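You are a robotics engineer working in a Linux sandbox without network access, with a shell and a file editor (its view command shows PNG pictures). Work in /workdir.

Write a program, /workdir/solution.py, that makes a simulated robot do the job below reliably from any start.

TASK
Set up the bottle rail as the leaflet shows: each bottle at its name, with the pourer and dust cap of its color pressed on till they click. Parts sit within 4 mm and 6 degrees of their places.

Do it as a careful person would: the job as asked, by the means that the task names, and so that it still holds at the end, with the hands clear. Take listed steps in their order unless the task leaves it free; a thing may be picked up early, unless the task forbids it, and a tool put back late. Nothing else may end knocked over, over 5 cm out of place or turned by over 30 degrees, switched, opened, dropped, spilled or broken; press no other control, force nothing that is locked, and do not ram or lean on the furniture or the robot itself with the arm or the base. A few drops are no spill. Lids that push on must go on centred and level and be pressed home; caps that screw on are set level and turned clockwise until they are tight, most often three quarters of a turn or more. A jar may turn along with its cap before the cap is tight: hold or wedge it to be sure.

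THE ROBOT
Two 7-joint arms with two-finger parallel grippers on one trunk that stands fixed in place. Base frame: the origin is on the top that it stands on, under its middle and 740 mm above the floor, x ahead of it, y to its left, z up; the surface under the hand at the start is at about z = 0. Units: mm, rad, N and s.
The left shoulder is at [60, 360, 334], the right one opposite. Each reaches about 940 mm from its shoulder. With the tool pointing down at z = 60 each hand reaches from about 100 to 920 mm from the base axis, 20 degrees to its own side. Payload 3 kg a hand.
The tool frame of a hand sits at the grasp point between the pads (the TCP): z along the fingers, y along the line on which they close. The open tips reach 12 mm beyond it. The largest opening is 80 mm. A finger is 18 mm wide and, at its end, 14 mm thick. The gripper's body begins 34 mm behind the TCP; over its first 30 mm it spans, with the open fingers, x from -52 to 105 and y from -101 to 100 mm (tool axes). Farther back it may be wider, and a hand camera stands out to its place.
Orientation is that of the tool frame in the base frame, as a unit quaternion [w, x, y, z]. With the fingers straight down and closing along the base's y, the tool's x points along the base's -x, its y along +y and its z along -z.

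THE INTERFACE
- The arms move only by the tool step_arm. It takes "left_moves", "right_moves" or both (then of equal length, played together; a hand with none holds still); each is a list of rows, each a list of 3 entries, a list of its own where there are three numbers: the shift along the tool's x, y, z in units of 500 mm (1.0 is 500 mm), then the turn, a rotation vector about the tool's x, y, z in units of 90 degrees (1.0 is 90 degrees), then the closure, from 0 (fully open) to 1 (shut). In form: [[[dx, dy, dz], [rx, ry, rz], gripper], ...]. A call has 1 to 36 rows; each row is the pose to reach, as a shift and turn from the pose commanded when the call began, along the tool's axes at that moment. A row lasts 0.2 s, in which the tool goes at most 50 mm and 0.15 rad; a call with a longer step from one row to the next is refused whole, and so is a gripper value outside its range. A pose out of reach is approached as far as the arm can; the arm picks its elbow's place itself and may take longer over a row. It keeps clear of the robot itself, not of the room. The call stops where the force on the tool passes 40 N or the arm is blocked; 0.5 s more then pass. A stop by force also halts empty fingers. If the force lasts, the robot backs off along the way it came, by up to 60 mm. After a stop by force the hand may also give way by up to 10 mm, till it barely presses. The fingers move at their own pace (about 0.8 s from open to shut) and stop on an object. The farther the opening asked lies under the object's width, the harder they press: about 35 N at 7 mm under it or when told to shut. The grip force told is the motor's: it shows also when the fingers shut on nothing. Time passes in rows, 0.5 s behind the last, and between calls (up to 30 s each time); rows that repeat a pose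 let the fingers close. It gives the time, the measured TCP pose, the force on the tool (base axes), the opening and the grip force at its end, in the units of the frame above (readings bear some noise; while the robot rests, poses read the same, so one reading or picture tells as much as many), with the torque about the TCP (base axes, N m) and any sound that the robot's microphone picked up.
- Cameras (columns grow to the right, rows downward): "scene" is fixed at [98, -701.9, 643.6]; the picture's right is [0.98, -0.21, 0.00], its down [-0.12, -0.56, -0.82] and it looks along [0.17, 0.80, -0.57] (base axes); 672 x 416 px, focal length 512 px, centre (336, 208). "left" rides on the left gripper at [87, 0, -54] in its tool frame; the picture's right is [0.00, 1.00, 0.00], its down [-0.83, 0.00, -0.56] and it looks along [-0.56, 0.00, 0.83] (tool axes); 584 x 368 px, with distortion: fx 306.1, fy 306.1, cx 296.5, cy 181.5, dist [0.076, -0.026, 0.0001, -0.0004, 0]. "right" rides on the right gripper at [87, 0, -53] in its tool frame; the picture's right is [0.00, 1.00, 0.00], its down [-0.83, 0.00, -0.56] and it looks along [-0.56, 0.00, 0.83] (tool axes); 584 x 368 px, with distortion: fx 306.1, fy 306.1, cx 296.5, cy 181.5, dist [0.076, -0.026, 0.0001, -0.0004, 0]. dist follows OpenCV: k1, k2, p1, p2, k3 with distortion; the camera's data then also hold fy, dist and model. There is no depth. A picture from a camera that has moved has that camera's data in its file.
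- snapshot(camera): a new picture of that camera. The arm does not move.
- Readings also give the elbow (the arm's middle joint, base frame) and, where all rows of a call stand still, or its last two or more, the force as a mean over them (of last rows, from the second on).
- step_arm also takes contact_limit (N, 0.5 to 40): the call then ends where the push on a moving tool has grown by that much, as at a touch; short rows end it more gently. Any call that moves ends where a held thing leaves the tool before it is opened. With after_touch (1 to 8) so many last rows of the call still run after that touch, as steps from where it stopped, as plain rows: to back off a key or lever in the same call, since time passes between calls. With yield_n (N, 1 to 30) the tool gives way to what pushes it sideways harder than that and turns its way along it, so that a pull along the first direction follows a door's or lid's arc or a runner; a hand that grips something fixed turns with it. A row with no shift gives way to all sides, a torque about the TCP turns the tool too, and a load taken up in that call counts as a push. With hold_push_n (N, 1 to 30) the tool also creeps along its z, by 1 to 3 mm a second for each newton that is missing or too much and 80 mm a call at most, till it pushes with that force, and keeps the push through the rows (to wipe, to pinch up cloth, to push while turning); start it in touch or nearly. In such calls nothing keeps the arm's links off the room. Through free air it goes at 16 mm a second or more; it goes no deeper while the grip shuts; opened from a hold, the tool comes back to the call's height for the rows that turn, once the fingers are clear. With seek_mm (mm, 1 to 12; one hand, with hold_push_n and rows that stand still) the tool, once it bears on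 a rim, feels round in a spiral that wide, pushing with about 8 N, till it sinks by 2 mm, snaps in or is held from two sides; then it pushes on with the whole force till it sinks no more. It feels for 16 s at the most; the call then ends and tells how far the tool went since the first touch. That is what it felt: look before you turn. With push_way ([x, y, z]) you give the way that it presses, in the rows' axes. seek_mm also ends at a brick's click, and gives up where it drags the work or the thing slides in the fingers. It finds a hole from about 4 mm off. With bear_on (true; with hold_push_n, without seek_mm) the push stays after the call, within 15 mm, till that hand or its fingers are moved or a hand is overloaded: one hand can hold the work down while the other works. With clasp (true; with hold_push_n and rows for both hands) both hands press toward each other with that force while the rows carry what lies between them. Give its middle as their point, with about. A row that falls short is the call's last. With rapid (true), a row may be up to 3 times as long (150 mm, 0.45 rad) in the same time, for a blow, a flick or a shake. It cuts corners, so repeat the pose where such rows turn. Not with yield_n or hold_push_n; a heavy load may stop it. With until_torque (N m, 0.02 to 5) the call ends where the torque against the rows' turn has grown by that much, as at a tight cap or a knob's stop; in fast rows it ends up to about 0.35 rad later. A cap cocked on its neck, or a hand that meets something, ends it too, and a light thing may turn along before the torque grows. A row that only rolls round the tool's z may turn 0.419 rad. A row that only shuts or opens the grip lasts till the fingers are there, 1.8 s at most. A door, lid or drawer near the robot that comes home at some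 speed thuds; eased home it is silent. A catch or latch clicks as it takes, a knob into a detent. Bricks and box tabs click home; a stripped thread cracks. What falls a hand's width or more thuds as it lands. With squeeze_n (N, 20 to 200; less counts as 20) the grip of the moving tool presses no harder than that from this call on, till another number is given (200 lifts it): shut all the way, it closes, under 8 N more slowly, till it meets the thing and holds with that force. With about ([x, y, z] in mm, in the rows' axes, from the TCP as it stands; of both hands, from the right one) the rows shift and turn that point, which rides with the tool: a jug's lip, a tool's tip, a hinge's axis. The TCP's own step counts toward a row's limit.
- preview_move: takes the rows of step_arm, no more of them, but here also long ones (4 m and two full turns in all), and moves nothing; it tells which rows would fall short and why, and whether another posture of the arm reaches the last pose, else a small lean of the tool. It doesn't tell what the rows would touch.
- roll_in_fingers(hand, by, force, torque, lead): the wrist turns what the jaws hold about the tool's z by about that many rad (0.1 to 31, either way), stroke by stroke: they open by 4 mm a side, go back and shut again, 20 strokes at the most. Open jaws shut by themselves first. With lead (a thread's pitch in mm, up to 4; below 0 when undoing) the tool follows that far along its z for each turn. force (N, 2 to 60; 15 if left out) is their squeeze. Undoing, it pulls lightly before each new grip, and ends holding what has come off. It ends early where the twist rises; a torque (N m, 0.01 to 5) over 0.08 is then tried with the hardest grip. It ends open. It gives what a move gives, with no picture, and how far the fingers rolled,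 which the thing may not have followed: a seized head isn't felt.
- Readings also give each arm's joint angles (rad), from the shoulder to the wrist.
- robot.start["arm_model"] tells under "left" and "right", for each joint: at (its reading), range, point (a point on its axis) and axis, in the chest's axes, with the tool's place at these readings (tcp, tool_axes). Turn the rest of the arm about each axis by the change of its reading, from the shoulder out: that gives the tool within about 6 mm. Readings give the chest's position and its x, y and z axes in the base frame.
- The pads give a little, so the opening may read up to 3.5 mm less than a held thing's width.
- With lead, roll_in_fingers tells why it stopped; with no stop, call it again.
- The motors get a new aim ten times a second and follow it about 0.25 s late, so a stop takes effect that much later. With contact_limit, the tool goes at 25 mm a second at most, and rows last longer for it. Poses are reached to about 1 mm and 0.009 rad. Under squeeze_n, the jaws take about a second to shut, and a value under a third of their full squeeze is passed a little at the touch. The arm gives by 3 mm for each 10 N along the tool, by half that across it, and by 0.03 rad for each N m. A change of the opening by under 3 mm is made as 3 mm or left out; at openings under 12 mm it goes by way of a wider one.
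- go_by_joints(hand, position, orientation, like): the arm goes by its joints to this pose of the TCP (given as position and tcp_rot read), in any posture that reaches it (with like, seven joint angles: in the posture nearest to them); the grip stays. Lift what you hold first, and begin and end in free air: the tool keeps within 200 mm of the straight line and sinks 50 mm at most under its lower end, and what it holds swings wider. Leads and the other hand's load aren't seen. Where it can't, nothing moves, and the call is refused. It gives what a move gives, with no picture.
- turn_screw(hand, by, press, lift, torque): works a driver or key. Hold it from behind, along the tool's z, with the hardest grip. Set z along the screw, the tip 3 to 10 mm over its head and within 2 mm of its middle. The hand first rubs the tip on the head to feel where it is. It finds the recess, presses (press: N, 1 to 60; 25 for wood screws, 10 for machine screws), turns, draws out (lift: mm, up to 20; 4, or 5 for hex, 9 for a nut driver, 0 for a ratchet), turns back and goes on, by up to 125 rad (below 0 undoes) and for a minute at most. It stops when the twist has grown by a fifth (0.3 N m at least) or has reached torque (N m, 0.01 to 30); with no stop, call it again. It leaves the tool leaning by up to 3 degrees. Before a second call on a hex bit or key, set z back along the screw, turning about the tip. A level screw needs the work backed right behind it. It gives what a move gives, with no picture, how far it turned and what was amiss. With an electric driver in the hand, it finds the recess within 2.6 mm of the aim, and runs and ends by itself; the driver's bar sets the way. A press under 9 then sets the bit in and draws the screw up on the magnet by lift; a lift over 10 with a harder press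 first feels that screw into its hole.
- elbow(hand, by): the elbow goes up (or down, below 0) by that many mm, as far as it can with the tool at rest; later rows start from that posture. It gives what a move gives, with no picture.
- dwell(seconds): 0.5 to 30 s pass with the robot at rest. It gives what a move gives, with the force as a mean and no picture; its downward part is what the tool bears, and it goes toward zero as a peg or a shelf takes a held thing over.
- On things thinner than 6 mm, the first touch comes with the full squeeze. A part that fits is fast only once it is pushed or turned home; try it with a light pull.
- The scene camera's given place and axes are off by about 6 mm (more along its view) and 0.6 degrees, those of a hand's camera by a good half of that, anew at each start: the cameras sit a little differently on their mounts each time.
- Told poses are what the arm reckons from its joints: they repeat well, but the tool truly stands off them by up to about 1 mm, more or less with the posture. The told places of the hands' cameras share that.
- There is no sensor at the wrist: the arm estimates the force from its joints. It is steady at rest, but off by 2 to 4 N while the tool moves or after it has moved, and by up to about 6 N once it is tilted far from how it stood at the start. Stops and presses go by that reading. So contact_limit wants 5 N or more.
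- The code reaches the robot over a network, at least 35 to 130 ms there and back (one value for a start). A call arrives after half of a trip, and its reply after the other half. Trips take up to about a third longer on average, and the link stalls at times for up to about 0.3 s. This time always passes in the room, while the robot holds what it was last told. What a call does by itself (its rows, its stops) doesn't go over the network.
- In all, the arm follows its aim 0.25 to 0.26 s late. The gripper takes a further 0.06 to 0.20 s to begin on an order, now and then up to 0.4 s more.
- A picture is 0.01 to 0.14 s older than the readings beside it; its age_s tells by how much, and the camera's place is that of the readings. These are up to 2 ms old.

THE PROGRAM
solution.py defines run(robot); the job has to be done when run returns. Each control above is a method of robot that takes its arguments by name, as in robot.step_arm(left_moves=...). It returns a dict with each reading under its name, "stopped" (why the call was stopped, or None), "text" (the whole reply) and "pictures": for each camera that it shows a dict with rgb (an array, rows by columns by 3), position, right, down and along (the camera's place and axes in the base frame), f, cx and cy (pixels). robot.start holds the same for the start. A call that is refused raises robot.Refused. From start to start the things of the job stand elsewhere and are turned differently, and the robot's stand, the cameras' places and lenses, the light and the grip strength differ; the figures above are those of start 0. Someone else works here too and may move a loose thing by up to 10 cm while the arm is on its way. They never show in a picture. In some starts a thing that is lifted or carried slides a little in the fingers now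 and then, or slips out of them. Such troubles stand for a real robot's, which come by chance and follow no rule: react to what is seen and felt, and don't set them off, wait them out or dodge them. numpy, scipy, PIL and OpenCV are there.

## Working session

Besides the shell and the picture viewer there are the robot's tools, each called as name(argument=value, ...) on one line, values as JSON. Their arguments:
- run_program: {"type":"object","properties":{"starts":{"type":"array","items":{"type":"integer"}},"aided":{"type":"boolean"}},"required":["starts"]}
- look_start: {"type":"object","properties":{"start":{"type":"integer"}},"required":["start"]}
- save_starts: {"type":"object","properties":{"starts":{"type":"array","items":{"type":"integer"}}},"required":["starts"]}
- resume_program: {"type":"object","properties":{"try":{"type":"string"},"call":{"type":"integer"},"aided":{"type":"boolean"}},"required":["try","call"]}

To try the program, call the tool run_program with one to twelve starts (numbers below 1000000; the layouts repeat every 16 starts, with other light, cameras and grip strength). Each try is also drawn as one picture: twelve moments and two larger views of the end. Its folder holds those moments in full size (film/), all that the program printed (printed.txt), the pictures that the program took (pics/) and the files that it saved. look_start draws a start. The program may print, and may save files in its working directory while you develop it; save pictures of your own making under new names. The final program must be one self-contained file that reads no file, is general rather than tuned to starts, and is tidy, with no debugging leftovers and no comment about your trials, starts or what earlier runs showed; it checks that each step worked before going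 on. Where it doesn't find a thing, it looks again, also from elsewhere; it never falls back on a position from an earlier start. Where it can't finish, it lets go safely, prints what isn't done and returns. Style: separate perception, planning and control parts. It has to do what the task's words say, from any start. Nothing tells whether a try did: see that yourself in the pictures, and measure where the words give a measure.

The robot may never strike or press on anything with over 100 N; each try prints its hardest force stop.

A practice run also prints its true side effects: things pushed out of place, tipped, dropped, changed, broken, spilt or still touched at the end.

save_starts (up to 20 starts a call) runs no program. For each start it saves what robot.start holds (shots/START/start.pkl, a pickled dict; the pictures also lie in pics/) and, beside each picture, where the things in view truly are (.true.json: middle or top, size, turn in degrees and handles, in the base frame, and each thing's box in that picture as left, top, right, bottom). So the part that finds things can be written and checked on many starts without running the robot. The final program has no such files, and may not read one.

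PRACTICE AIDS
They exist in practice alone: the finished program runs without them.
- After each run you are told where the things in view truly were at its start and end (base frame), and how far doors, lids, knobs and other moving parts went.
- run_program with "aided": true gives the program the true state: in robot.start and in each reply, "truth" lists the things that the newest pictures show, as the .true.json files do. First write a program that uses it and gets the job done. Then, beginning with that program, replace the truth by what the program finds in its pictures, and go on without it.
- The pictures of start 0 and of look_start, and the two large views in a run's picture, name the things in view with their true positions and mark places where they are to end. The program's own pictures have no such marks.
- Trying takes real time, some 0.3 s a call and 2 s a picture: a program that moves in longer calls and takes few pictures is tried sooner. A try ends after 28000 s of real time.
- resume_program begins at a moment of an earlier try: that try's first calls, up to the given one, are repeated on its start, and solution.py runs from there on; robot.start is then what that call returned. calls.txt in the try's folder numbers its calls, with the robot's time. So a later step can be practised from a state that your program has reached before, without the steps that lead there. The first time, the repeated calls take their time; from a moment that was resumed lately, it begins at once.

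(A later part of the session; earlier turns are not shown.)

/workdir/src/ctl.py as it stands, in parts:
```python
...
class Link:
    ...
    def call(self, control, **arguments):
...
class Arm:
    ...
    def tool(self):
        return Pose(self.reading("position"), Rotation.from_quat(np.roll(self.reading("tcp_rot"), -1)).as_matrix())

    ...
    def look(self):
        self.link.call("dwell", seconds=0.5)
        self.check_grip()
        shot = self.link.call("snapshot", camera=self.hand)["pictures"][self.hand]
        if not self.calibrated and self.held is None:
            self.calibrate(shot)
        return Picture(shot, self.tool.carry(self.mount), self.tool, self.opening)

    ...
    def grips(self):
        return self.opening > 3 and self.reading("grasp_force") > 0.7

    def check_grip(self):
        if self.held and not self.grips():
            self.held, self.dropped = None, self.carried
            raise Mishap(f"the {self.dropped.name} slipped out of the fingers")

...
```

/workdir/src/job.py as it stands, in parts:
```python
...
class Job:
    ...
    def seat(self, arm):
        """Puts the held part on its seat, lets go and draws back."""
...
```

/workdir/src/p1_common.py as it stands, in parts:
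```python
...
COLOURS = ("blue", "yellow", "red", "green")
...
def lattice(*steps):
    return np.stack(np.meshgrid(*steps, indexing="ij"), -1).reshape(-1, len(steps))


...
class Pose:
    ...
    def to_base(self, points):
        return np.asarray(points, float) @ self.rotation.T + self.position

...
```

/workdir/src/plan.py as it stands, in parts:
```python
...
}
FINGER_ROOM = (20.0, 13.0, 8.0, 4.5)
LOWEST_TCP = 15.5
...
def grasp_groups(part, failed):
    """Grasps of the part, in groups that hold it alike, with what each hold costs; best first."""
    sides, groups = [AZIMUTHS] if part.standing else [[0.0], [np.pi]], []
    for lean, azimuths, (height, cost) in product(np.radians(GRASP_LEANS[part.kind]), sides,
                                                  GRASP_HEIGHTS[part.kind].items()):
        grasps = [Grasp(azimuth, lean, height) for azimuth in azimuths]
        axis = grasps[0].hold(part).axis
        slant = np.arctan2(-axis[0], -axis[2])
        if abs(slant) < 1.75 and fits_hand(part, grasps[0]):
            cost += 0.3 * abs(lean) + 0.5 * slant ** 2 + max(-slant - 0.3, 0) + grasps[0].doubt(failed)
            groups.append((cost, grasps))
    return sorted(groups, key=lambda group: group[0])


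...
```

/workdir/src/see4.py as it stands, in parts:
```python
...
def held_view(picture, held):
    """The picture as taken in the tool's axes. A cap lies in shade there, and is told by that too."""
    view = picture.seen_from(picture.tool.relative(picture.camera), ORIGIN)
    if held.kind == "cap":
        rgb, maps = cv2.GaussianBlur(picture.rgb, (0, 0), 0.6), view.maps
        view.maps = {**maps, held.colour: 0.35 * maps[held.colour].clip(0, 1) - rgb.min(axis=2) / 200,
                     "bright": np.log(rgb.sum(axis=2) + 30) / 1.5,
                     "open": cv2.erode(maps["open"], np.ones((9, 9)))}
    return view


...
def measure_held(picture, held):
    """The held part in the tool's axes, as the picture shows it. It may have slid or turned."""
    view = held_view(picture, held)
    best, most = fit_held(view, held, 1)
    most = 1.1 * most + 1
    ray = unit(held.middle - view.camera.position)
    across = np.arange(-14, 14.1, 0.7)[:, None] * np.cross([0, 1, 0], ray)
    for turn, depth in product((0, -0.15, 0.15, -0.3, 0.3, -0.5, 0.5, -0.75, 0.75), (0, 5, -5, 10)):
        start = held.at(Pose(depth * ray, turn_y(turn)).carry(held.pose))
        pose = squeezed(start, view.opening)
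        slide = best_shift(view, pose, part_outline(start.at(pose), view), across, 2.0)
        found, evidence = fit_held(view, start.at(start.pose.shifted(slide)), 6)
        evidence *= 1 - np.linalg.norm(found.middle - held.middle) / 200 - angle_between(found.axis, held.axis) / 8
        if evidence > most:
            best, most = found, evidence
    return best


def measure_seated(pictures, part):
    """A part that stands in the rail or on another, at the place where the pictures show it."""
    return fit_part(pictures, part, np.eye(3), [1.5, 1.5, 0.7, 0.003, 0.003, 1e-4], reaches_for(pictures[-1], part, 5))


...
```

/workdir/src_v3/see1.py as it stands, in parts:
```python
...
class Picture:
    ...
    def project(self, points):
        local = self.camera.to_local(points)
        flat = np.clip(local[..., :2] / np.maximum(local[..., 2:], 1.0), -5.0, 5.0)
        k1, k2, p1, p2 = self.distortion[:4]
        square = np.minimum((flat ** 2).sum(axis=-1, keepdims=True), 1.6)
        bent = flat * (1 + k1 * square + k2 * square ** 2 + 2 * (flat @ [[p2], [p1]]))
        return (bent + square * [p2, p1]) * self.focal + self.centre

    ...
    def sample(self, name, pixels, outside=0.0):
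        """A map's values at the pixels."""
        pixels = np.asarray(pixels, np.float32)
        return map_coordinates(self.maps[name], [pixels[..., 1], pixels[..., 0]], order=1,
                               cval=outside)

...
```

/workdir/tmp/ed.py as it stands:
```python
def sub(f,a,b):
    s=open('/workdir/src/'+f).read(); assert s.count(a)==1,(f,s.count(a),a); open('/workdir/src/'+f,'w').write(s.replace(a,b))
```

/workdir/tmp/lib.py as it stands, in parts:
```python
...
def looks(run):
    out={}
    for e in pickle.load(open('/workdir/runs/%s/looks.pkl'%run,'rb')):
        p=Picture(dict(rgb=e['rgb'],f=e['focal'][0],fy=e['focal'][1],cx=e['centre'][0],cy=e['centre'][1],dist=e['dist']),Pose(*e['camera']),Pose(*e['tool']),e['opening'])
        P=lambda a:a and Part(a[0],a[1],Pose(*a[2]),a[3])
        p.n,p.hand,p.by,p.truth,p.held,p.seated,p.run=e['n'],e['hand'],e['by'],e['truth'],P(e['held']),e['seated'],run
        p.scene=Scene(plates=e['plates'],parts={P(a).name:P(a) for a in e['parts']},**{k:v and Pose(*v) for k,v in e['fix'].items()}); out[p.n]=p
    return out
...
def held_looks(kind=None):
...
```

```bash
cd /workdir/tmp && python3 - <<'E'
from ed import sub
sub('plan.py','''FINGER_ROOM =''','''# How far a part's top may lean towards the camera, before the fingers hide the part and its seat.
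MOST_BACK_SLANT = {"bottle": 0.55, "pourer": 0.8, "cap": 0.3}
FINGER_ROOM =''')
sub('plan.py','if abs(slant) < 1.75 and fits_hand','if -MOST_BACK_SLANT[part.kind] < slant < 1.75 and fits_hand')
sub('see4.py','most = 1.1 * most + 1','most = 1.1 * most + 3')
sub('see4.py','''def measure_seated(''','''def between_pads(picture, colour):
    """Whether that colour shows between the finger pads."""
    spots = picture.tool.to_base(lattice(np.arange(-8, 9, 2.0), [-1.0, 0.0, 1.0], np.arange(-4, 17, 2.0)))
    return np.mean(picture.sample(colour, picture.project(spots)) > 0.3) > 0.25


def measure_seated(''')
sub('ctl.py','''        self.link.call("dwell", seconds=0.5)
        self.check_grip()
        shot =''','''        self.link.call("dwell", seconds=0.5)
        self.check_grip()
        return self.snapshot()

    def snapshot(self):
        shot =''')
sub('ctl.py','''        if self.held and not self.grips():
''','''        """A soft cap can stay in the fingers while they hardly feel it, so the camera has a say."""
        if self.held and not self.grips() and not (self.held.kind == "cap" and between_pads(self.snapshot(), self.held.colour)):
''')
E
sed -i 's/if not p.run.startswith((.013.,.014.)) and/if not p.run.startswith(("013","014")) and p.held.axis[0]<.8 and/' t_held.py
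cat > h6.py <<'E'
from lib import *
import glob
def frac(p,c):
    spots=p.tool.to_base(lattice(np.arange(-8, 9, 2.0), [-1.0, 0.0, 1.0], np.arange(-4, 17, 2.0))); return np.mean(p.sample(c,p.project(spots))>.3)
r=defaultdict(list)
for p in held_looks('cap'):
    r[p.held.colour].append(frac(p,p.held.colour)); p.__dict__.pop('maps',None)
for c in r: print(c,np.percentile(r[c],[0,2,10,50]).round(2))
r=defaultdict(list)
for run in ('022_start59','022_start53','022_start58','019_start56'):
    for p in looks(run).values():
        if not p.held and p.by[-1] in('view','sight'):
            for c in COLOURS: r[c].append(frac(p,c))
        p.__dict__.pop('maps',None)
for c in r: print('empty',c,np.percentile(r[c],[50,90,97,100]).round(2))
E
python3 h6.py; export OMP_NUM_THREADS=1 OPENBLAS_NUM_THREADS=1; python3 t_held.py pourer;  sed 's/    if held.kind == "cap":\n        rgb/X/' ../src/see4.py >/dev/null; cp ../src/see4.py see4.bak; python3 - <<'E'
from ed import sub
sub('see4.py','''    if held.kind == "cap":
        rgb''','''    if held.kind != "bottle":
        rgb''')
E
python3 t_held.py pourer; cp see4.bak ../src/see4.py
```

```text
red [0.6  0.63 0.83 0.97]
blue [0.59 0.65 0.74 0.99]
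green [0.66 0.73 0.85 1.  ]
yellow [0.42 0.49 0.53 0.79]
empty blue [0.  0.  0.  0.4]
empty yellow [0.   0.   0.01 0.07]
empty red [0.   0.   0.1  0.24]
empty green [0.   0.   0.01 0.25]
mode 0 lat pct [0.9 1.7 4.1] axial [0.4 0.9 1.5] tilt [1.1 2.5 7.2] score [0.65 0.68 0.81] t 0.94
mode 1 lat pct [1.1 2.4 4.1] axial [0.7 1.2 2.4] tilt [1.7 2.8 8.1] score [0.67 0.7  0.83] t 0.95
mode 2 lat pct [1.2 2.4 4.1] axial [0.6 1.1 1.7] tilt [1.7 3.  7.8] score [0.66 0.7  0.83] t 0.95
mode 3 lat pct [1.1 2.4 4.1] axial [0.7 1.2 1.7] tilt [1.8 2.9 7.3] score [0.67 0.7  0.83] t 0.94
019_start53 277 bring_over_seat blue [0.   0.96 0.75 7.17 0.84]
019_start53 277 bring_over_seat blue [1.   1.1  0.79 8.1  0.84]
019_start53 277 bring_over_seat blue [2.   1.22 0.74 7.79 0.84]
019_start53 277 bring_over_seat blue [3.   1.   0.76 7.35 0.84]
019_start61 222 line_up blue [1.   3.57 0.97 2.77 0.81]
019_start61 222 line_up blue [2.   3.61 0.97 2.85 0.81]
019_start61 222 line_up blue [3.   3.57 0.94 3.01 0.81]
022_start53 212 check_held yellow [2.   3.56 1.13 3.   0.84]
022_start53 274 check_held blue [0.   4.11 1.46 3.28 0.69]
022_start53 274 check_held blue [1.   4.15 1.47 3.21 0.69]
022_start53 274 check_held blue [2.   4.12 1.46 3.28 0.69]
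022_start53 274 check_held blue [3.   4.11 1.46 3.27 0.69]
022_start53 277 check_held blue [1.   3.89 1.19 2.97 0.69]
022_start53 277 check_held blue [2.   3.65 1.09 3.22 0.69]
022_start53 277 check_held blue [3.   3.69 1.11 3.09 0.69]
022_start59 335 check_held yellow [3.   0.1  0.43 6.13 0.7 ]
022_start59 338 check_held yellow [3.   0.38 0.42 6.13 0.69]
17 of 664
Still running in the background as job /tmp/bash_jobs.1000/5b6e6ed440c7 (pid 6340).
```

```bash
cd /workdir; J=/tmp/bash_jobs.1000/5b6e6ed440c7; cat $J/rc; cat $J/stdout | tail -20; cat $J/stderr | tail; diff src/see4.py tmp/see4.bak && echo same; grep -n 'held.kind' src/see4.py; wc src/*.py; cat build.sh
```

```text
mode 2 lat pct [1.2 2.4 4.1] axial [0.6 1.1 1.7] tilt [1.7 3.  7.8] score [0.66 0.7  0.83] t 0.95
mode 3 lat pct [1.1 2.4 4.1] axial [0.7 1.2 1.7] tilt [1.8 2.9 7.3] score [0.67 0.7  0.83] t 0.94
019_start53 277 bring_over_seat blue [0.   0.96 0.75 7.17 0.84]
019_start53 277 bring_over_seat blue [1.   1.1  0.79 8.1  0.84]
019_start53 277 bring_over_seat blue [2.   1.22 0.74 7.79 0.84]
019_start53 277 bring_over_seat blue [3.   1.   0.76 7.35 0.84]
019_start61 222 line_up blue [1.   3.57 0.97 2.77 0.81]
019_start61 222 line_up blue [2.   3.61 0.97 2.85 0.81]
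019_start61 222 line_up blue [3.   3.57 0.94 3.01 0.81]
022_start53 212 check_held yellow [2.   3.56 1.13 3.   0.84]
022_start53 274 check_held blue [0.   4.11 1.46 3.28 0.69]
022_start53 274 check_held blue [1.   4.15 1.47 3.21 0.69]
022_start53 274 check_held blue [2.   4.12 1.46 3.28 0.69]
022_start53 274 check_held blue [3.   4.11 1.46 3.27 0.69]
022_start53 277 check_held blue [1.   3.89 1.19 2.97 0.69]
022_start53 277 check_held blue [2.   3.65 1.09 3.22 0.69]
022_start53 277 check_held blue [3.   3.69 1.11 3.09 0.69]
022_start59 335 check_held yellow [3.   0.1  0.43 6.13 0.7 ]
022_start59 338 check_held yellow [3.   0.38 0.42 6.13 0.69]
17 of 664
65c65
<     if held.kind != "bottle":
---
>     if held.kind == "cap":
65:    if held.kind != "bottle":
75:    width = min(opening / CAP_WIDTH, 1.0) + more if held.kind == "cap" else 1.0
  188   712  7368 src/ctl.py
  484  2303 22086 src/job.py
  131   916  7562 src/kin.py
   45   257  2393 src/obst.py
  302  1262 10759 src/p1_common.py
  376  2130 19161 src/plan.py
  186  1106  9026 src/see1.py
   22   139  1093 src/see2.py
  231  1410 12537 src/see3.py
  126   738  6493 src/see4.py
 2091 10973 98478 total
#!/bin/bash
# usage: build.sh [dev]
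cd /workdir
python3 - "$1" <<'P'
import sys
def head(t): return '# '+'='*86+'\n# '+t+'\n# '+'='*86+'\n\n'
r=lambda f:open('src/'+f+'.py').read().strip('\n')
def sec(t,*fs):
    b='\n\n\n'.join(map(r,fs)); return head(t)+('\n' if b.startswith(('class','def','@')) else '')+b
s='\n\n\n'.join([r('p1_common'),sec('Perception','see1','see2','see3','see4'),sec('Planning','kin','obst','plan'),sec('Control','ctl','job')])+'\n'
if sys.argv[1]=='dev': s+=open('tmp/dev.py').read()
open('solution.py','w').write(s); compile(s,'s','exec')
Pcat: /tmp/bash_jobs.1000/5b6e6ed440c7/rc: No such file or directory
```

```bash
cd /workdir; J=/tmp/bash_jobs.1000/5b6e6ed440c7; for i in $(seq 1 55); do [ -f $J/rc ] && break; sleep 10; done; cat $J/rc; grep -n '^mode\| of ' $J/stdout; diff src/see4.py tmp/see4.bak && echo same; ps aux | grep t_held | head
```

```text
0
9:mode 0 lat pct [0.9 1.7 4.1] axial [0.4 0.9 1.5] tilt [1.1 2.5 7.2] score [0.65 0.68 0.81] t 0.94
10:mode 1 lat pct [1.1 2.4 4.1] axial [0.7 1.2 2.4] tilt [1.7 2.8 8.1] score [0.67 0.7  0.83] t 0.95
11:mode 2 lat pct [1.2 2.4 4.1] axial [0.6 1.1 1.7] tilt [1.7 3.  7.8] score [0.66 0.7  0.83] t 0.95
12:mode 3 lat pct [1.1 2.4 4.1] axial [0.7 1.2 1.7] tilt [1.8 2.9 7.3] score [0.67 0.7  0.83] t 0.94
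30:17 of 664
31:mode 0 lat pct [0.8 1.6 3.1] axial [0.4 1.  2.6] tilt [0.7 1.9 5.3] score [0.65 0.7  0.79] t 1.08
32:mode 1 lat pct [0.9 2.  3.9] axial [0.7 1.4 2.9] tilt [1.4 2.8 6.5] score [0.65 0.72 0.81] t 1.07
33:mode 2 lat pct [0.9 2.  3.8] axial [0.6 1.3 2.5] tilt [1.4 3.  7.1] score [0.64 0.72 0.82] t 1.07
34:mode 3 lat pct [0.9 2.2 3.8] axial [0.7 1.4 2.9] tilt [1.4 2.8 6.1] score [0.65 0.72 0.81] t 1.07
43:8 of 664
same
agent     6436  0.0  0.0   4320  2672 ?        S    20:44   0:00 grep t_held
```

```bash
cd /workdir; cat src/p1_common.py src/see1.py src/see2.py
```

```text
"""Sets up the bottle rail: the bottles into their wells, then the pourers, then the dust caps.

The file has four parts:
  shapes      the known sizes of the things, and the record of where they are
  perception  finds and measures the things in the pictures of the hand cameras
  planning    kinematics, clearances, and the choice of grasps and paths
  control     moves the arms, checks each step and runs the job

Units are mm, rad, N and s; places are in the base frame unless said otherwise.
"""
import copy
from collections import Counter, defaultdict
from contextlib import suppress
from dataclasses import dataclass, field, replace
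from functools import cached_property
from itertools import product, takewhile

import cv2
import numpy as np
from scipy.ndimage import map_coordinates
from scipy.sparse.csgraph import dijkstra
from scipy.spatial import cKDTree
from scipy.spatial.transform import Rotation

# ======================================================================================
# Shapes
# ======================================================================================

COLOURS = ("blue", "yellow", "red", "green")
UP = np.array([0.0, 0.0, 1.0])

RAIL_SIZE = (304.0, 84.0, 50.0)
WELL_OFFSETS = (-111.0, -37.0, 37.0, 111.0)
WELL_RADIUS = 27.5
BLOCK_SIZE = (204.0, 48.0, 28.0)
LEAFLET_SIZE = (420.0, 193.0, 265.0)
LABEL = (50.5, 93.3)
CAP_WIDTH, CAP_BORE = 14.35, 10.8
RIM_HEIGHT, RIM_RADII = 154.8, (10.8, 13.3)

# Opposite corners of the boxes that enclose the hand's body, and a finger from its face on.
HAND_BOXES = (
    ((-21, -103, -100), (21, 103, -34)), ((-32, -45, -108), (32, 45, -72)),
    ((-53, -18, -76), (-21, 18, -36)), ((21, -6, -98), (80, 6, -58)), ((72, -17, -75), (111, 17, -34)),
)
FINGER_BOXES = (
    ((-9, 0, -6), (9, 14, 10)), ((-6, 0, 10), (6, 14, 12)),
    ((-10, 7, -18), (10, 21, -6)), ((-11, 12, -34), (11, 27, -18)),
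)
# Straight edges of a finger pad, from the middle of its face: start, end, points to measure.
PAD_EDGES = (
    ((8.7, 0.8, 9.56), (8.7, 7.8, 9.56), 10),
    ((8.42, 9.35, 8.0), (8.42, 9.4, -5.0), 20),
    ((8.0, 8.22, -5.44), (-8.0, 8.22, -5.44), 16),
    ((-8.7, 0.6, -5.44), (-8.7, 7.4, -5.44), 10),
    ((-8.7, -0.1, -5.2), (-8.7, -0.17, -1.0), 8),
)


def unit(vector):
    return vector / np.linalg.norm(vector, axis=-1, keepdims=True)


def turn_y(angle):
    c, s = np.cos(angle), np.sin(angle)
    zero, one = np.zeros_like(c), np.ones_like(c)
    return np.stack([c, zero, s, zero, one, zero, -s, zero, c], -1).reshape(np.shape(c) + (3, 3))


def turn_z(angle):
    c, s = np.cos(angle), np.sin(angle)
    zero, one = np.zeros_like(c), np.ones_like(c)
    return np.stack([c, -s, zero, s, c, zero, zero, zero, one], -1).reshape(np.shape(c) + (3, 3))


def turn_by(rotation_vector):
    return Rotation.from_rotvec(rotation_vector).as_matrix()


def turn_between(a, b):
    """The least rotation that takes the direction a to the direction b."""
    normal = np.cross(a, b) + [0.0, 1e-12, 0.0]
    sine = np.linalg.norm(normal, axis=-1, keepdims=True)
    return turn_by(normal / sine * np.arctan2(sine, (a * b).sum(axis=-1, keepdims=True)))


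def angle_between(a, b):
    return float(np.arccos(np.clip(a @ b, -1.0, 1.0)))


def direction(azimuth, elevation=0.0):
    flat = np.cos(elevation)
    return np.array([flat * np.cos(azimuth), flat * np.sin(azimuth), np.sin(elevation)])


def lattice(*steps):
    return np.stack(np.meshgrid(*steps, indexing="ij"), -1).reshape(-1, len(steps))


def circle(centre, radius, count):
    angles = np.arange(count) * 2 * np.pi / count
    return centre + radius * np.c_[np.cos(angles), np.sin(angles), np.zeros(count)]


def box_corners(box):
    return lattice(*np.transpose(box))


def box_surface(size, spacing):
    """Points on the top and the sides of a box that stands on the origin."""
    points = lattice(*(np.linspace(-1, 1, int(length / spacing) + 2) for length in size))
    outer = (np.abs(points[:, :2]).max(axis=1) == 1) | (points[:, 2] == 1)
    return (points[outer] + UP) * size / 2


def finger_boxes(opening):
    """Boxes that enclose the two fingers, in the tool's axes."""
    boxes = np.array(FINGER_BOXES, float) + [0, opening / 2, 0]
    return np.concatenate([boxes, np.sort(boxes * [1, -1, 1], axis=1)])


@dataclass(frozen=True)
class Pose:
    position: np.ndarray
    rotation: np.ndarray

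    def shifted(self, shift):
        return Pose(self.position + shift, self.rotation)

    def to_base(self, points):
        return np.asarray(points, float) @ self.rotation.T + self.position

    def to_local(self, points):
        return (np.asarray(points, float) - self.position) @ self.rotation

    def carry(self, local):
        """The pose in the base frame of what has that pose in this one's axes."""
        return Pose(self.to_base(local.position), self.rotation @ local.rotation)

    def relative(self, other):
        """The other pose in this one's axes."""
        return Pose(self.to_local(other.position), self.rotation.T @ other.rotation)

    def towards(self, other, share):
        """The pose that share of the straight way to the other one."""
        turn = Rotation.from_matrix(self.rotation.T @ other.rotation).as_rotvec()
        return Pose(self.position + share * (other.position - self.position),
                    self.rotation @ turn_by(share * turn))

    def gap(self, other):
        """Distance and angle to the other pose."""
        return (float(np.linalg.norm(other.position - self.position)),
                float(Rotation.from_matrix(self.rotation.T @ other.rotation).magnitude()))


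ORIGIN = Pose(np.zeros(3), np.eye(3))


def tool_rotation(azimuth, lean=0.0):
    """The tool pointing down, then leant to point along the azimuth.

    The camera rides on the side opposite the azimuth: low for a lean above 0, high below 0.
    """
    return turn_z(azimuth) @ turn_y(np.pi - np.asarray(lean, float))


@dataclass(frozen=True)
class Shape:
    """A turned part, along its axis from the end that is lowest in the finished rail.

    bands   convex pieces: what shows them, and their profile as (height, radius) pairs
    middle  the height of the middle of its coloured piece
    rests   the ways it stands or lies: the axis' elevation, and how high the middle then is
    patch   the least and the most area that its colour covers in a view
    seat    the height in the part below it at which it sits, and how deep it goes on or in
    """
    bands: tuple
    middle: float
    rests: tuple
    patch: tuple
    seat: tuple

    @property
    def length(self):
        return self.bands[-1][1][-1][0]

    @cached_property
    def rings(self):
        """For each band, points on the rings of its profile."""
        return [np.concatenate([circle(height * UP, radius, 40) for height, radius in profile])
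                for _, profile in self.bands]

    def radius_at(self, height):
        return np.max([np.interp(height, *np.transpose(profile), left=0, right=0)
                       for _, profile in self.bands], axis=0)


STANDING = np.pi / 2
SHAPES = {
    "bottle": Shape(
        bands=((None, ((0, 26), (108, 26), (127, 14))), (None, ((127, 14), (155, 14)))),
        middle=72.0, rests=((STANDING, 72.0),), patch=(150, 5000), seat=(8.0, 42.0)),
    "pourer": Shape(
        bands=(("dark", ((0, 6.5), (3.6, 7.3), (21, 7.6))),
               *(("dark", ((rib - 1.6, 7.3), (rib - 0.3, 9.4), (rib + 0.3, 9.4), (rib + 1.6, 7.3)))
                 for rib in (5.2, 10.3, 15.4)),
               ("colour", ((21, 14.8), (33.5, 14.8), (36.5, 6))),
               (None, ((36.5, 4.4), (69.5, 3.1)))),
        middle=28.0, rests=((STANDING, 35.0), (0.37, 16.5), (-0.03, 14.8), (-0.33, 16.3)),
        patch=(200, 1300), seat=(134.0, 21.0)),
    "cap": Shape(
        bands=(("colour", ((0, 9.2), (3.2, 9.2))),
               ("colour", ((3.2, 8.1), (27, 6.9), (30, 5.8), (31.5, 3.6)))),
        middle=15.5, rests=((STANDING, 15.5), (-0.07, 8.0)), patch=(120, 900), seat=(42.0, 27.5)),
}
BELOW = {"pourer": "bottle", "cap": "pourer"}


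@dataclass(frozen=True)
class Part:
    """A bottle, pourer or cap. Its pose has z along its axis; score tells how well it was seen."""
    kind: str
    colour: str
    pose: Pose
    score: float = 0.0

    @property
    def name(self):
        return f"{self.colour} {self.kind}"

    @property
    def shape(self):
        return SHAPES[self.kind]

    @property
    def axis(self):
        return self.pose.rotation[:, 2]

    @property
    def middle(self):
        return self.point(self.shape.middle)

    @property
    def azimuth(self):
        return float(np.arctan2(self.axis[1], self.axis[0]))

    @property
    def standing(self):
        return self.axis[2] > 0.9

    def point(self, height):
        return self.pose.position + height * self.axis

    def at(self, pose):
        return replace(self, pose=pose)

    def surface(self):
        heights = np.linspace(0, self.shape.length, 24)
        rings = [circle(height * UP, radius, int(6 + radius / 2))
                 for height, radius in zip(heights, self.shape.radius_at(heights))]
        return self.pose.to_base(np.concatenate(rings))


def resting(kind, colour, middle, azimuth, elevation):
    rotation = turn_z(azimuth) @ turn_y(STANDING - elevation)
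    return Part(kind, colour, Pose(middle - SHAPES[kind].middle * rotation[:, 2], rotation))


@dataclass
class Scene:
    """Where the things are, as far as they have been seen."""
    rail: Pose = None
    plates: list = None
    block: Pose = None
    leaflet: Pose = None
    parts: dict = field(default_factory=dict)

    def with_part(self, part):
        return replace(self, parts={**self.parts, part.name: part})

    def without(self, part):
        return replace(self, parts={name: other for name, other in self.parts.items() if name != part.name})

    def seat(self, part):
        """Where the part's lower end belongs."""
        height = part.shape.seat[0]
        if part.kind == "bottle":
            return self.rail.to_base([WELL_OFFSETS[self.plates.index(part.colour)], 0.0, height])
        return self.parts[f"{part.colour} {BELOW[part.kind]}"].point(height)

    def surface(self):
        """Points all over the things."""
        points = [part.surface() for part in self.parts.values()]
        if self.rail:
            points.append(self.rail.to_base(box_surface(RAIL_SIZE, 10)))
        if self.block:
            points.append(self.block.to_base(box_surface(BLOCK_SIZE, 7)))
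        if self.leaflet:
            sheets = lattice(np.linspace(-0.5, 0.5, 31), np.linspace(-0.5, 0.5, 45), [0.0])
            sheets[:, 2] = 1 - 2 * np.abs(sheets[:, 1])
            points.append(self.leaflet.to_base(sheets * LEAFLET_SIZE))
        return points
EDGE_BIAS = 0.25


class Picture:
    """One picture of a hand camera, with the camera's pose and maps of what its pixels show."""

    def __init__(self, shot, camera, tool, opening):
        self.rgb = np.asarray(shot["rgb"], np.float32)
        self.camera, self.tool, self.opening = camera, tool, opening
        self.focal = np.array([shot["f"], shot.get("fy", shot["f"])])
        self.centre = np.array([shot["cx"], shot["cy"]])
        self.distortion = np.array(shot.get("dist", np.zeros(5)), float)

    def seen_from(self, camera, tool):
        """The same picture with other poses of the camera and the tool."""
        other = copy.copy(self)
        other.maps = self.maps
        other.camera, other.tool = camera, tool
        return other

    def behind(self, parts):
        """The same picture with what these parts cover marked as hidden."""
        other = copy.copy(self)
        covered = self.mask([part.surface() for part in parts], 2)
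        other.maps = {**self.maps, "open": self.maps["open"] * ~covered}
        return other

    def project(self, points):
        local = self.camera.to_local(points)
        flat = np.clip(local[..., :2] / np.maximum(local[..., 2:], 1.0), -5.0, 5.0)
        k1, k2, p1, p2 = self.distortion[:4]
        square = np.minimum((flat ** 2).sum(axis=-1, keepdims=True), 1.6)
        bent = flat * (1 + k1 * square + k2 * square ** 2 + 2 * (flat @ [[p2], [p1]]))
        return (bent + square * [p2, p1]) * self.focal + self.centre

    def on_plane(self, pixels, height):
        """Where the rays through the pixels meet the level plane at that height."""
        flat = ((np.asarray(pixels, float) - self.centre) / self.focal).reshape(-1, 1, 2)
        flat = cv2.undistortPoints(flat, np.eye(3), self.distortion)[:, 0]
        rays = np.c_[flat, np.ones(len(flat))] @ self.camera.rotation.T
        lengths = (height - self.camera.position[2]) / np.minimum(rays[:, 2:], -1e-3)
        return (self.camera.position + lengths * rays).reshape(np.shape(pixels)[:-1] + (3,))

    def sample(self, name, pixels, outside=0.0):
        """A map's values at the pixels."""
        pixels = np.asarray(pixels, np.float32)
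        return map_coordinates(self.maps[name], [pixels[..., 1], pixels[..., 0]], order=1,
                               cval=outside)

    def shows(self, points):
        """Which of the points are in the picture and not behind a finger."""
        return self.sample("open", self.project(points)) > 0.99

    def mask(self, solids, margin=0):
        """The pixels that convex solids, given by their corners, cover."""
        covered = np.zeros(self.rgb.shape[:2], np.uint8)
        for corners in solids:
            hull = cv2.convexHull(np.round(self.project(corners)).astype(np.int32))
            cv2.fillConvexPoly(covered, hull, 1)
        return cv2.dilate(covered, np.ones((2 * margin + 1,) * 2, np.uint8)) > 0

    @cached_property
    def maps(self):
        """Each colour's map is about 1 on a part of that colour and 0 or less elsewhere."""
        red, green, blue = cv2.GaussianBlur(self.rgb, (0, 0), 0.6).transpose(2, 0, 1)
        total = red + green + blue + 60
        maps = {
            "green": (green - np.maximum(red, blue)) / total / 0.17,
            "blue": (blue - red) / total / 0.18,
            "red": ((red - 2 * green + blue) / total - 0.06) / 0.26,
            "yellow": (np.minimum(2 * green - red - blue, red - blue) / total - 0.04) / 0.15,
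            "dark": (150 - np.maximum(red, np.maximum(green, blue))) / 100,
            "bright": (total - 60) / 400,
            "pale": 1 - (np.abs(red - green) + np.abs(green - blue)) / total / 0.24,
        }
        maps["yellow"] -= 2 * cv2.dilate(np.maximum(maps["green"], 0), np.ones((5, 5)))
        fingers = [self.tool.to_base(box_corners(box)) for box in finger_boxes(self.opening)]
        maps["open"] = (~self.mask(fingers, 1)).astype(np.float32)
        return maps


@dataclass
class Edge:
    """Points of a thing's outline in its own axes, and the map that falls there, going outward."""
    points: np.ndarray
    tangents: np.ndarray
    inside: np.ndarray
    shown_by: str
    on_finger: bool = False


def straight_edge(start, end, inside, shown_by, count, **options):
    points = np.linspace(start, end, count + 2)[1:-1]
    tangents = np.tile(unit(np.subtract(end, start)), (count, 1))
    return Edge(points, tangents, np.array(inside, float), shown_by, **options)


def round_edge(centre, radius, shown_by, count, hole=False, **options):
    points = circle(centre, radius, count)
    inside = 2 * points - centre if hole else np.array(centre, float)
    return Edge(points, np.cross(UP, points - centre) / radius, inside, shown_by, **options)


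def edge_pixels(picture, pose, edge):
    """Where an edge lies in the picture: its pixels, and the directions along it and outward."""
    pixels = picture.project(pose.to_base(edge.points))
    along = unit(picture.project(pose.to_base(edge.points + 0.1 * edge.tangents)) - pixels + 1e-9)
    normals = along[:, ::-1] * [1.0, -1.0]
    outward = ((pixels - picture.project(pose.to_base(edge.inside))) * normals).sum(axis=1)
    return pixels, along, normals * np.where(outward < 0, -1.0, 1.0)[:, None]


def best_shift(picture, pose, outline, shifts, blur):
    """The one of the shifts that puts the outline on the most edges, give or take blur pixels."""
    scores = np.zeros(len(shifts))
    for edge in outline:
        normals = edge_pixels(picture, pose, edge)[2][::2]
        pixels = picture.project(pose.to_base(edge.points[::2]) + shifts[:, None])
        inner, outer = (picture.sample(edge.shown_by, pixels + side * normals, np.nan) for side in (-blur, blur))
        scores += np.nansum((inner - outer).clip(-0.4, 0.4), axis=1)
    return shifts[scores.argmax()]


def match_edge(picture, pose, edge, reach):
    """Seeks the edge within reach pixels: its points, their normals, pixels and weights."""
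    pixels, along, normals = edge_pixels(picture, pose, edge)
    steps = np.arange(-reach - 1.5, reach + 1.6, 0.5)
    probes = pixels[:, None] + steps[:, None] * normals[:, None]
    values = sum(picture.sample(edge.shown_by, probes + side * along[:, None], np.nan)
                 for side in (-0.7, 0.7)) / 2
    if not edge.on_finger:
        values[picture.sample("open", probes) < 0.99] = np.nan
    fall = values[:, :-4] - values[:, 4:]
    in_view = np.isfinite(fall[:, fall.shape[1] // 2])
    fall = np.nan_to_num(fall)
    steps = steps[2:-2]
    peaks = (fall[:, 1:-1] >= fall[:, :-2]) & (fall[:, 1:-1] >= fall[:, 2:])
    best = (peaks * fall[:, 1:-1] / (1 + (steps[1:-1] / (reach + 1)) ** 2)).argmax(axis=1) + 1
    before, at, after = (fall[np.arange(len(fall)), best + k] for k in (-1, 0, 1))
    offsets = steps[best] + np.clip(0.25 * (after - before) / (2 * at - before - after + 1e-6), -0.5, 0.5)
    weights = np.clip(at / 0.2 - 0.25, 0, 1) * (at >= np.maximum(before, after))
    found = pixels + offsets[:, None] * normals
    return edge.points[in_view], normals[in_view], found[in_view], weights[in_view]


@dataclass
class Fit:
    pose: Pose
    support: float
    points: int


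def fit_outline(pictures, place, outline, spread, reaches):
    """Finds the values for which the thing's outline, at the pose place(values), lies on edges.

    The values start from zero and are held to it loosely, by their spread. One more is added,
    for the pixels by which all edges may seem to lie too far in or out. The support is the share
    of the outline in view that was met.
    """
    spread = np.r_[spread, EDGE_BIAS]
    values = np.zeros(len(spread))
    for reach in reaches:
        pose, matches = place(values[:-1]), []
        for picture in pictures:
            parts = [match_edge(picture, pose, edge, reach) for edge in outline(pose, picture)]
            if parts:
                matches.append((picture, *map(np.concatenate, zip(*parts))))
        if sum(len(match[1]) for match in matches) < 6:
            return Fit(pose, 0.0, 0)
        weights = np.concatenate([match[4] for match in matches])

        def misses(trial):
            moved = place(trial[:-1])
            return np.concatenate([((picture.project(moved.to_base(points)) - found) * normals).sum(1)
                                   for picture, points, normals, found, _ in matches]) + trial[-1]

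        miss = misses(values)
        slopes = np.stack([(misses(values + 0.01 * step) - miss) / 0.01 for step in np.diag(spread)], 1)
        step = np.zeros(len(spread))
        for scale in np.geomspace(reach, max(reach / 4, 0.6), 5):
            trust = 0.5 * weights / (1 + ((miss + slopes @ step) / scale) ** 2) ** 2
            step = np.linalg.solve(slopes.T * trust @ slopes + np.eye(len(spread)),
                                   -slopes.T * trust @ miss - values / spread)
        values = values + step * spread
    met = np.minimum(2 * weights, 1) / (1 + (misses(values) / 1.0) ** 2)
    return Fit(place(values[:-1]), float(met.mean()), len(met))
def pad_outline(opening):
    """The edges of the two dark finger pads that the hand's camera sees, in the tool's axes."""
    edges = []
    for side in (-1.0, 1.0):
        mirror, face = np.array([1.0, side, 1.0]), np.array([0.0, side * opening / 2, 0.0])
        for start, end, count in PAD_EDGES:
            edges.append(straight_edge(face + mirror * start, face + mirror * end,
                                       face + mirror * (2, 3, 0), "dark", count, on_finger=True))
    return edges


def calibrate_mount(picture):
    """The camera's true pose in the tool's axes, from where a picture in these shows the pads."""
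    told, outline = picture.camera, pad_outline(picture.opening)
    shift = best_shift(picture, ORIGIN, outline, lattice(*[np.arange(-16, 16.1, 1.6)] * 3), 3.0)

    def place(values):
        turn = turn_by(values[3:])
        return Pose(told.position - turn @ told.position + shift + values[:3], turn)

    fit = fit_outline([picture], place, lambda *_: outline, [8, 8, 8, 0.005, 0.005, 0.005], (6, 4, 2, 2))
    return fit.pose.relative(told), fit.support
```

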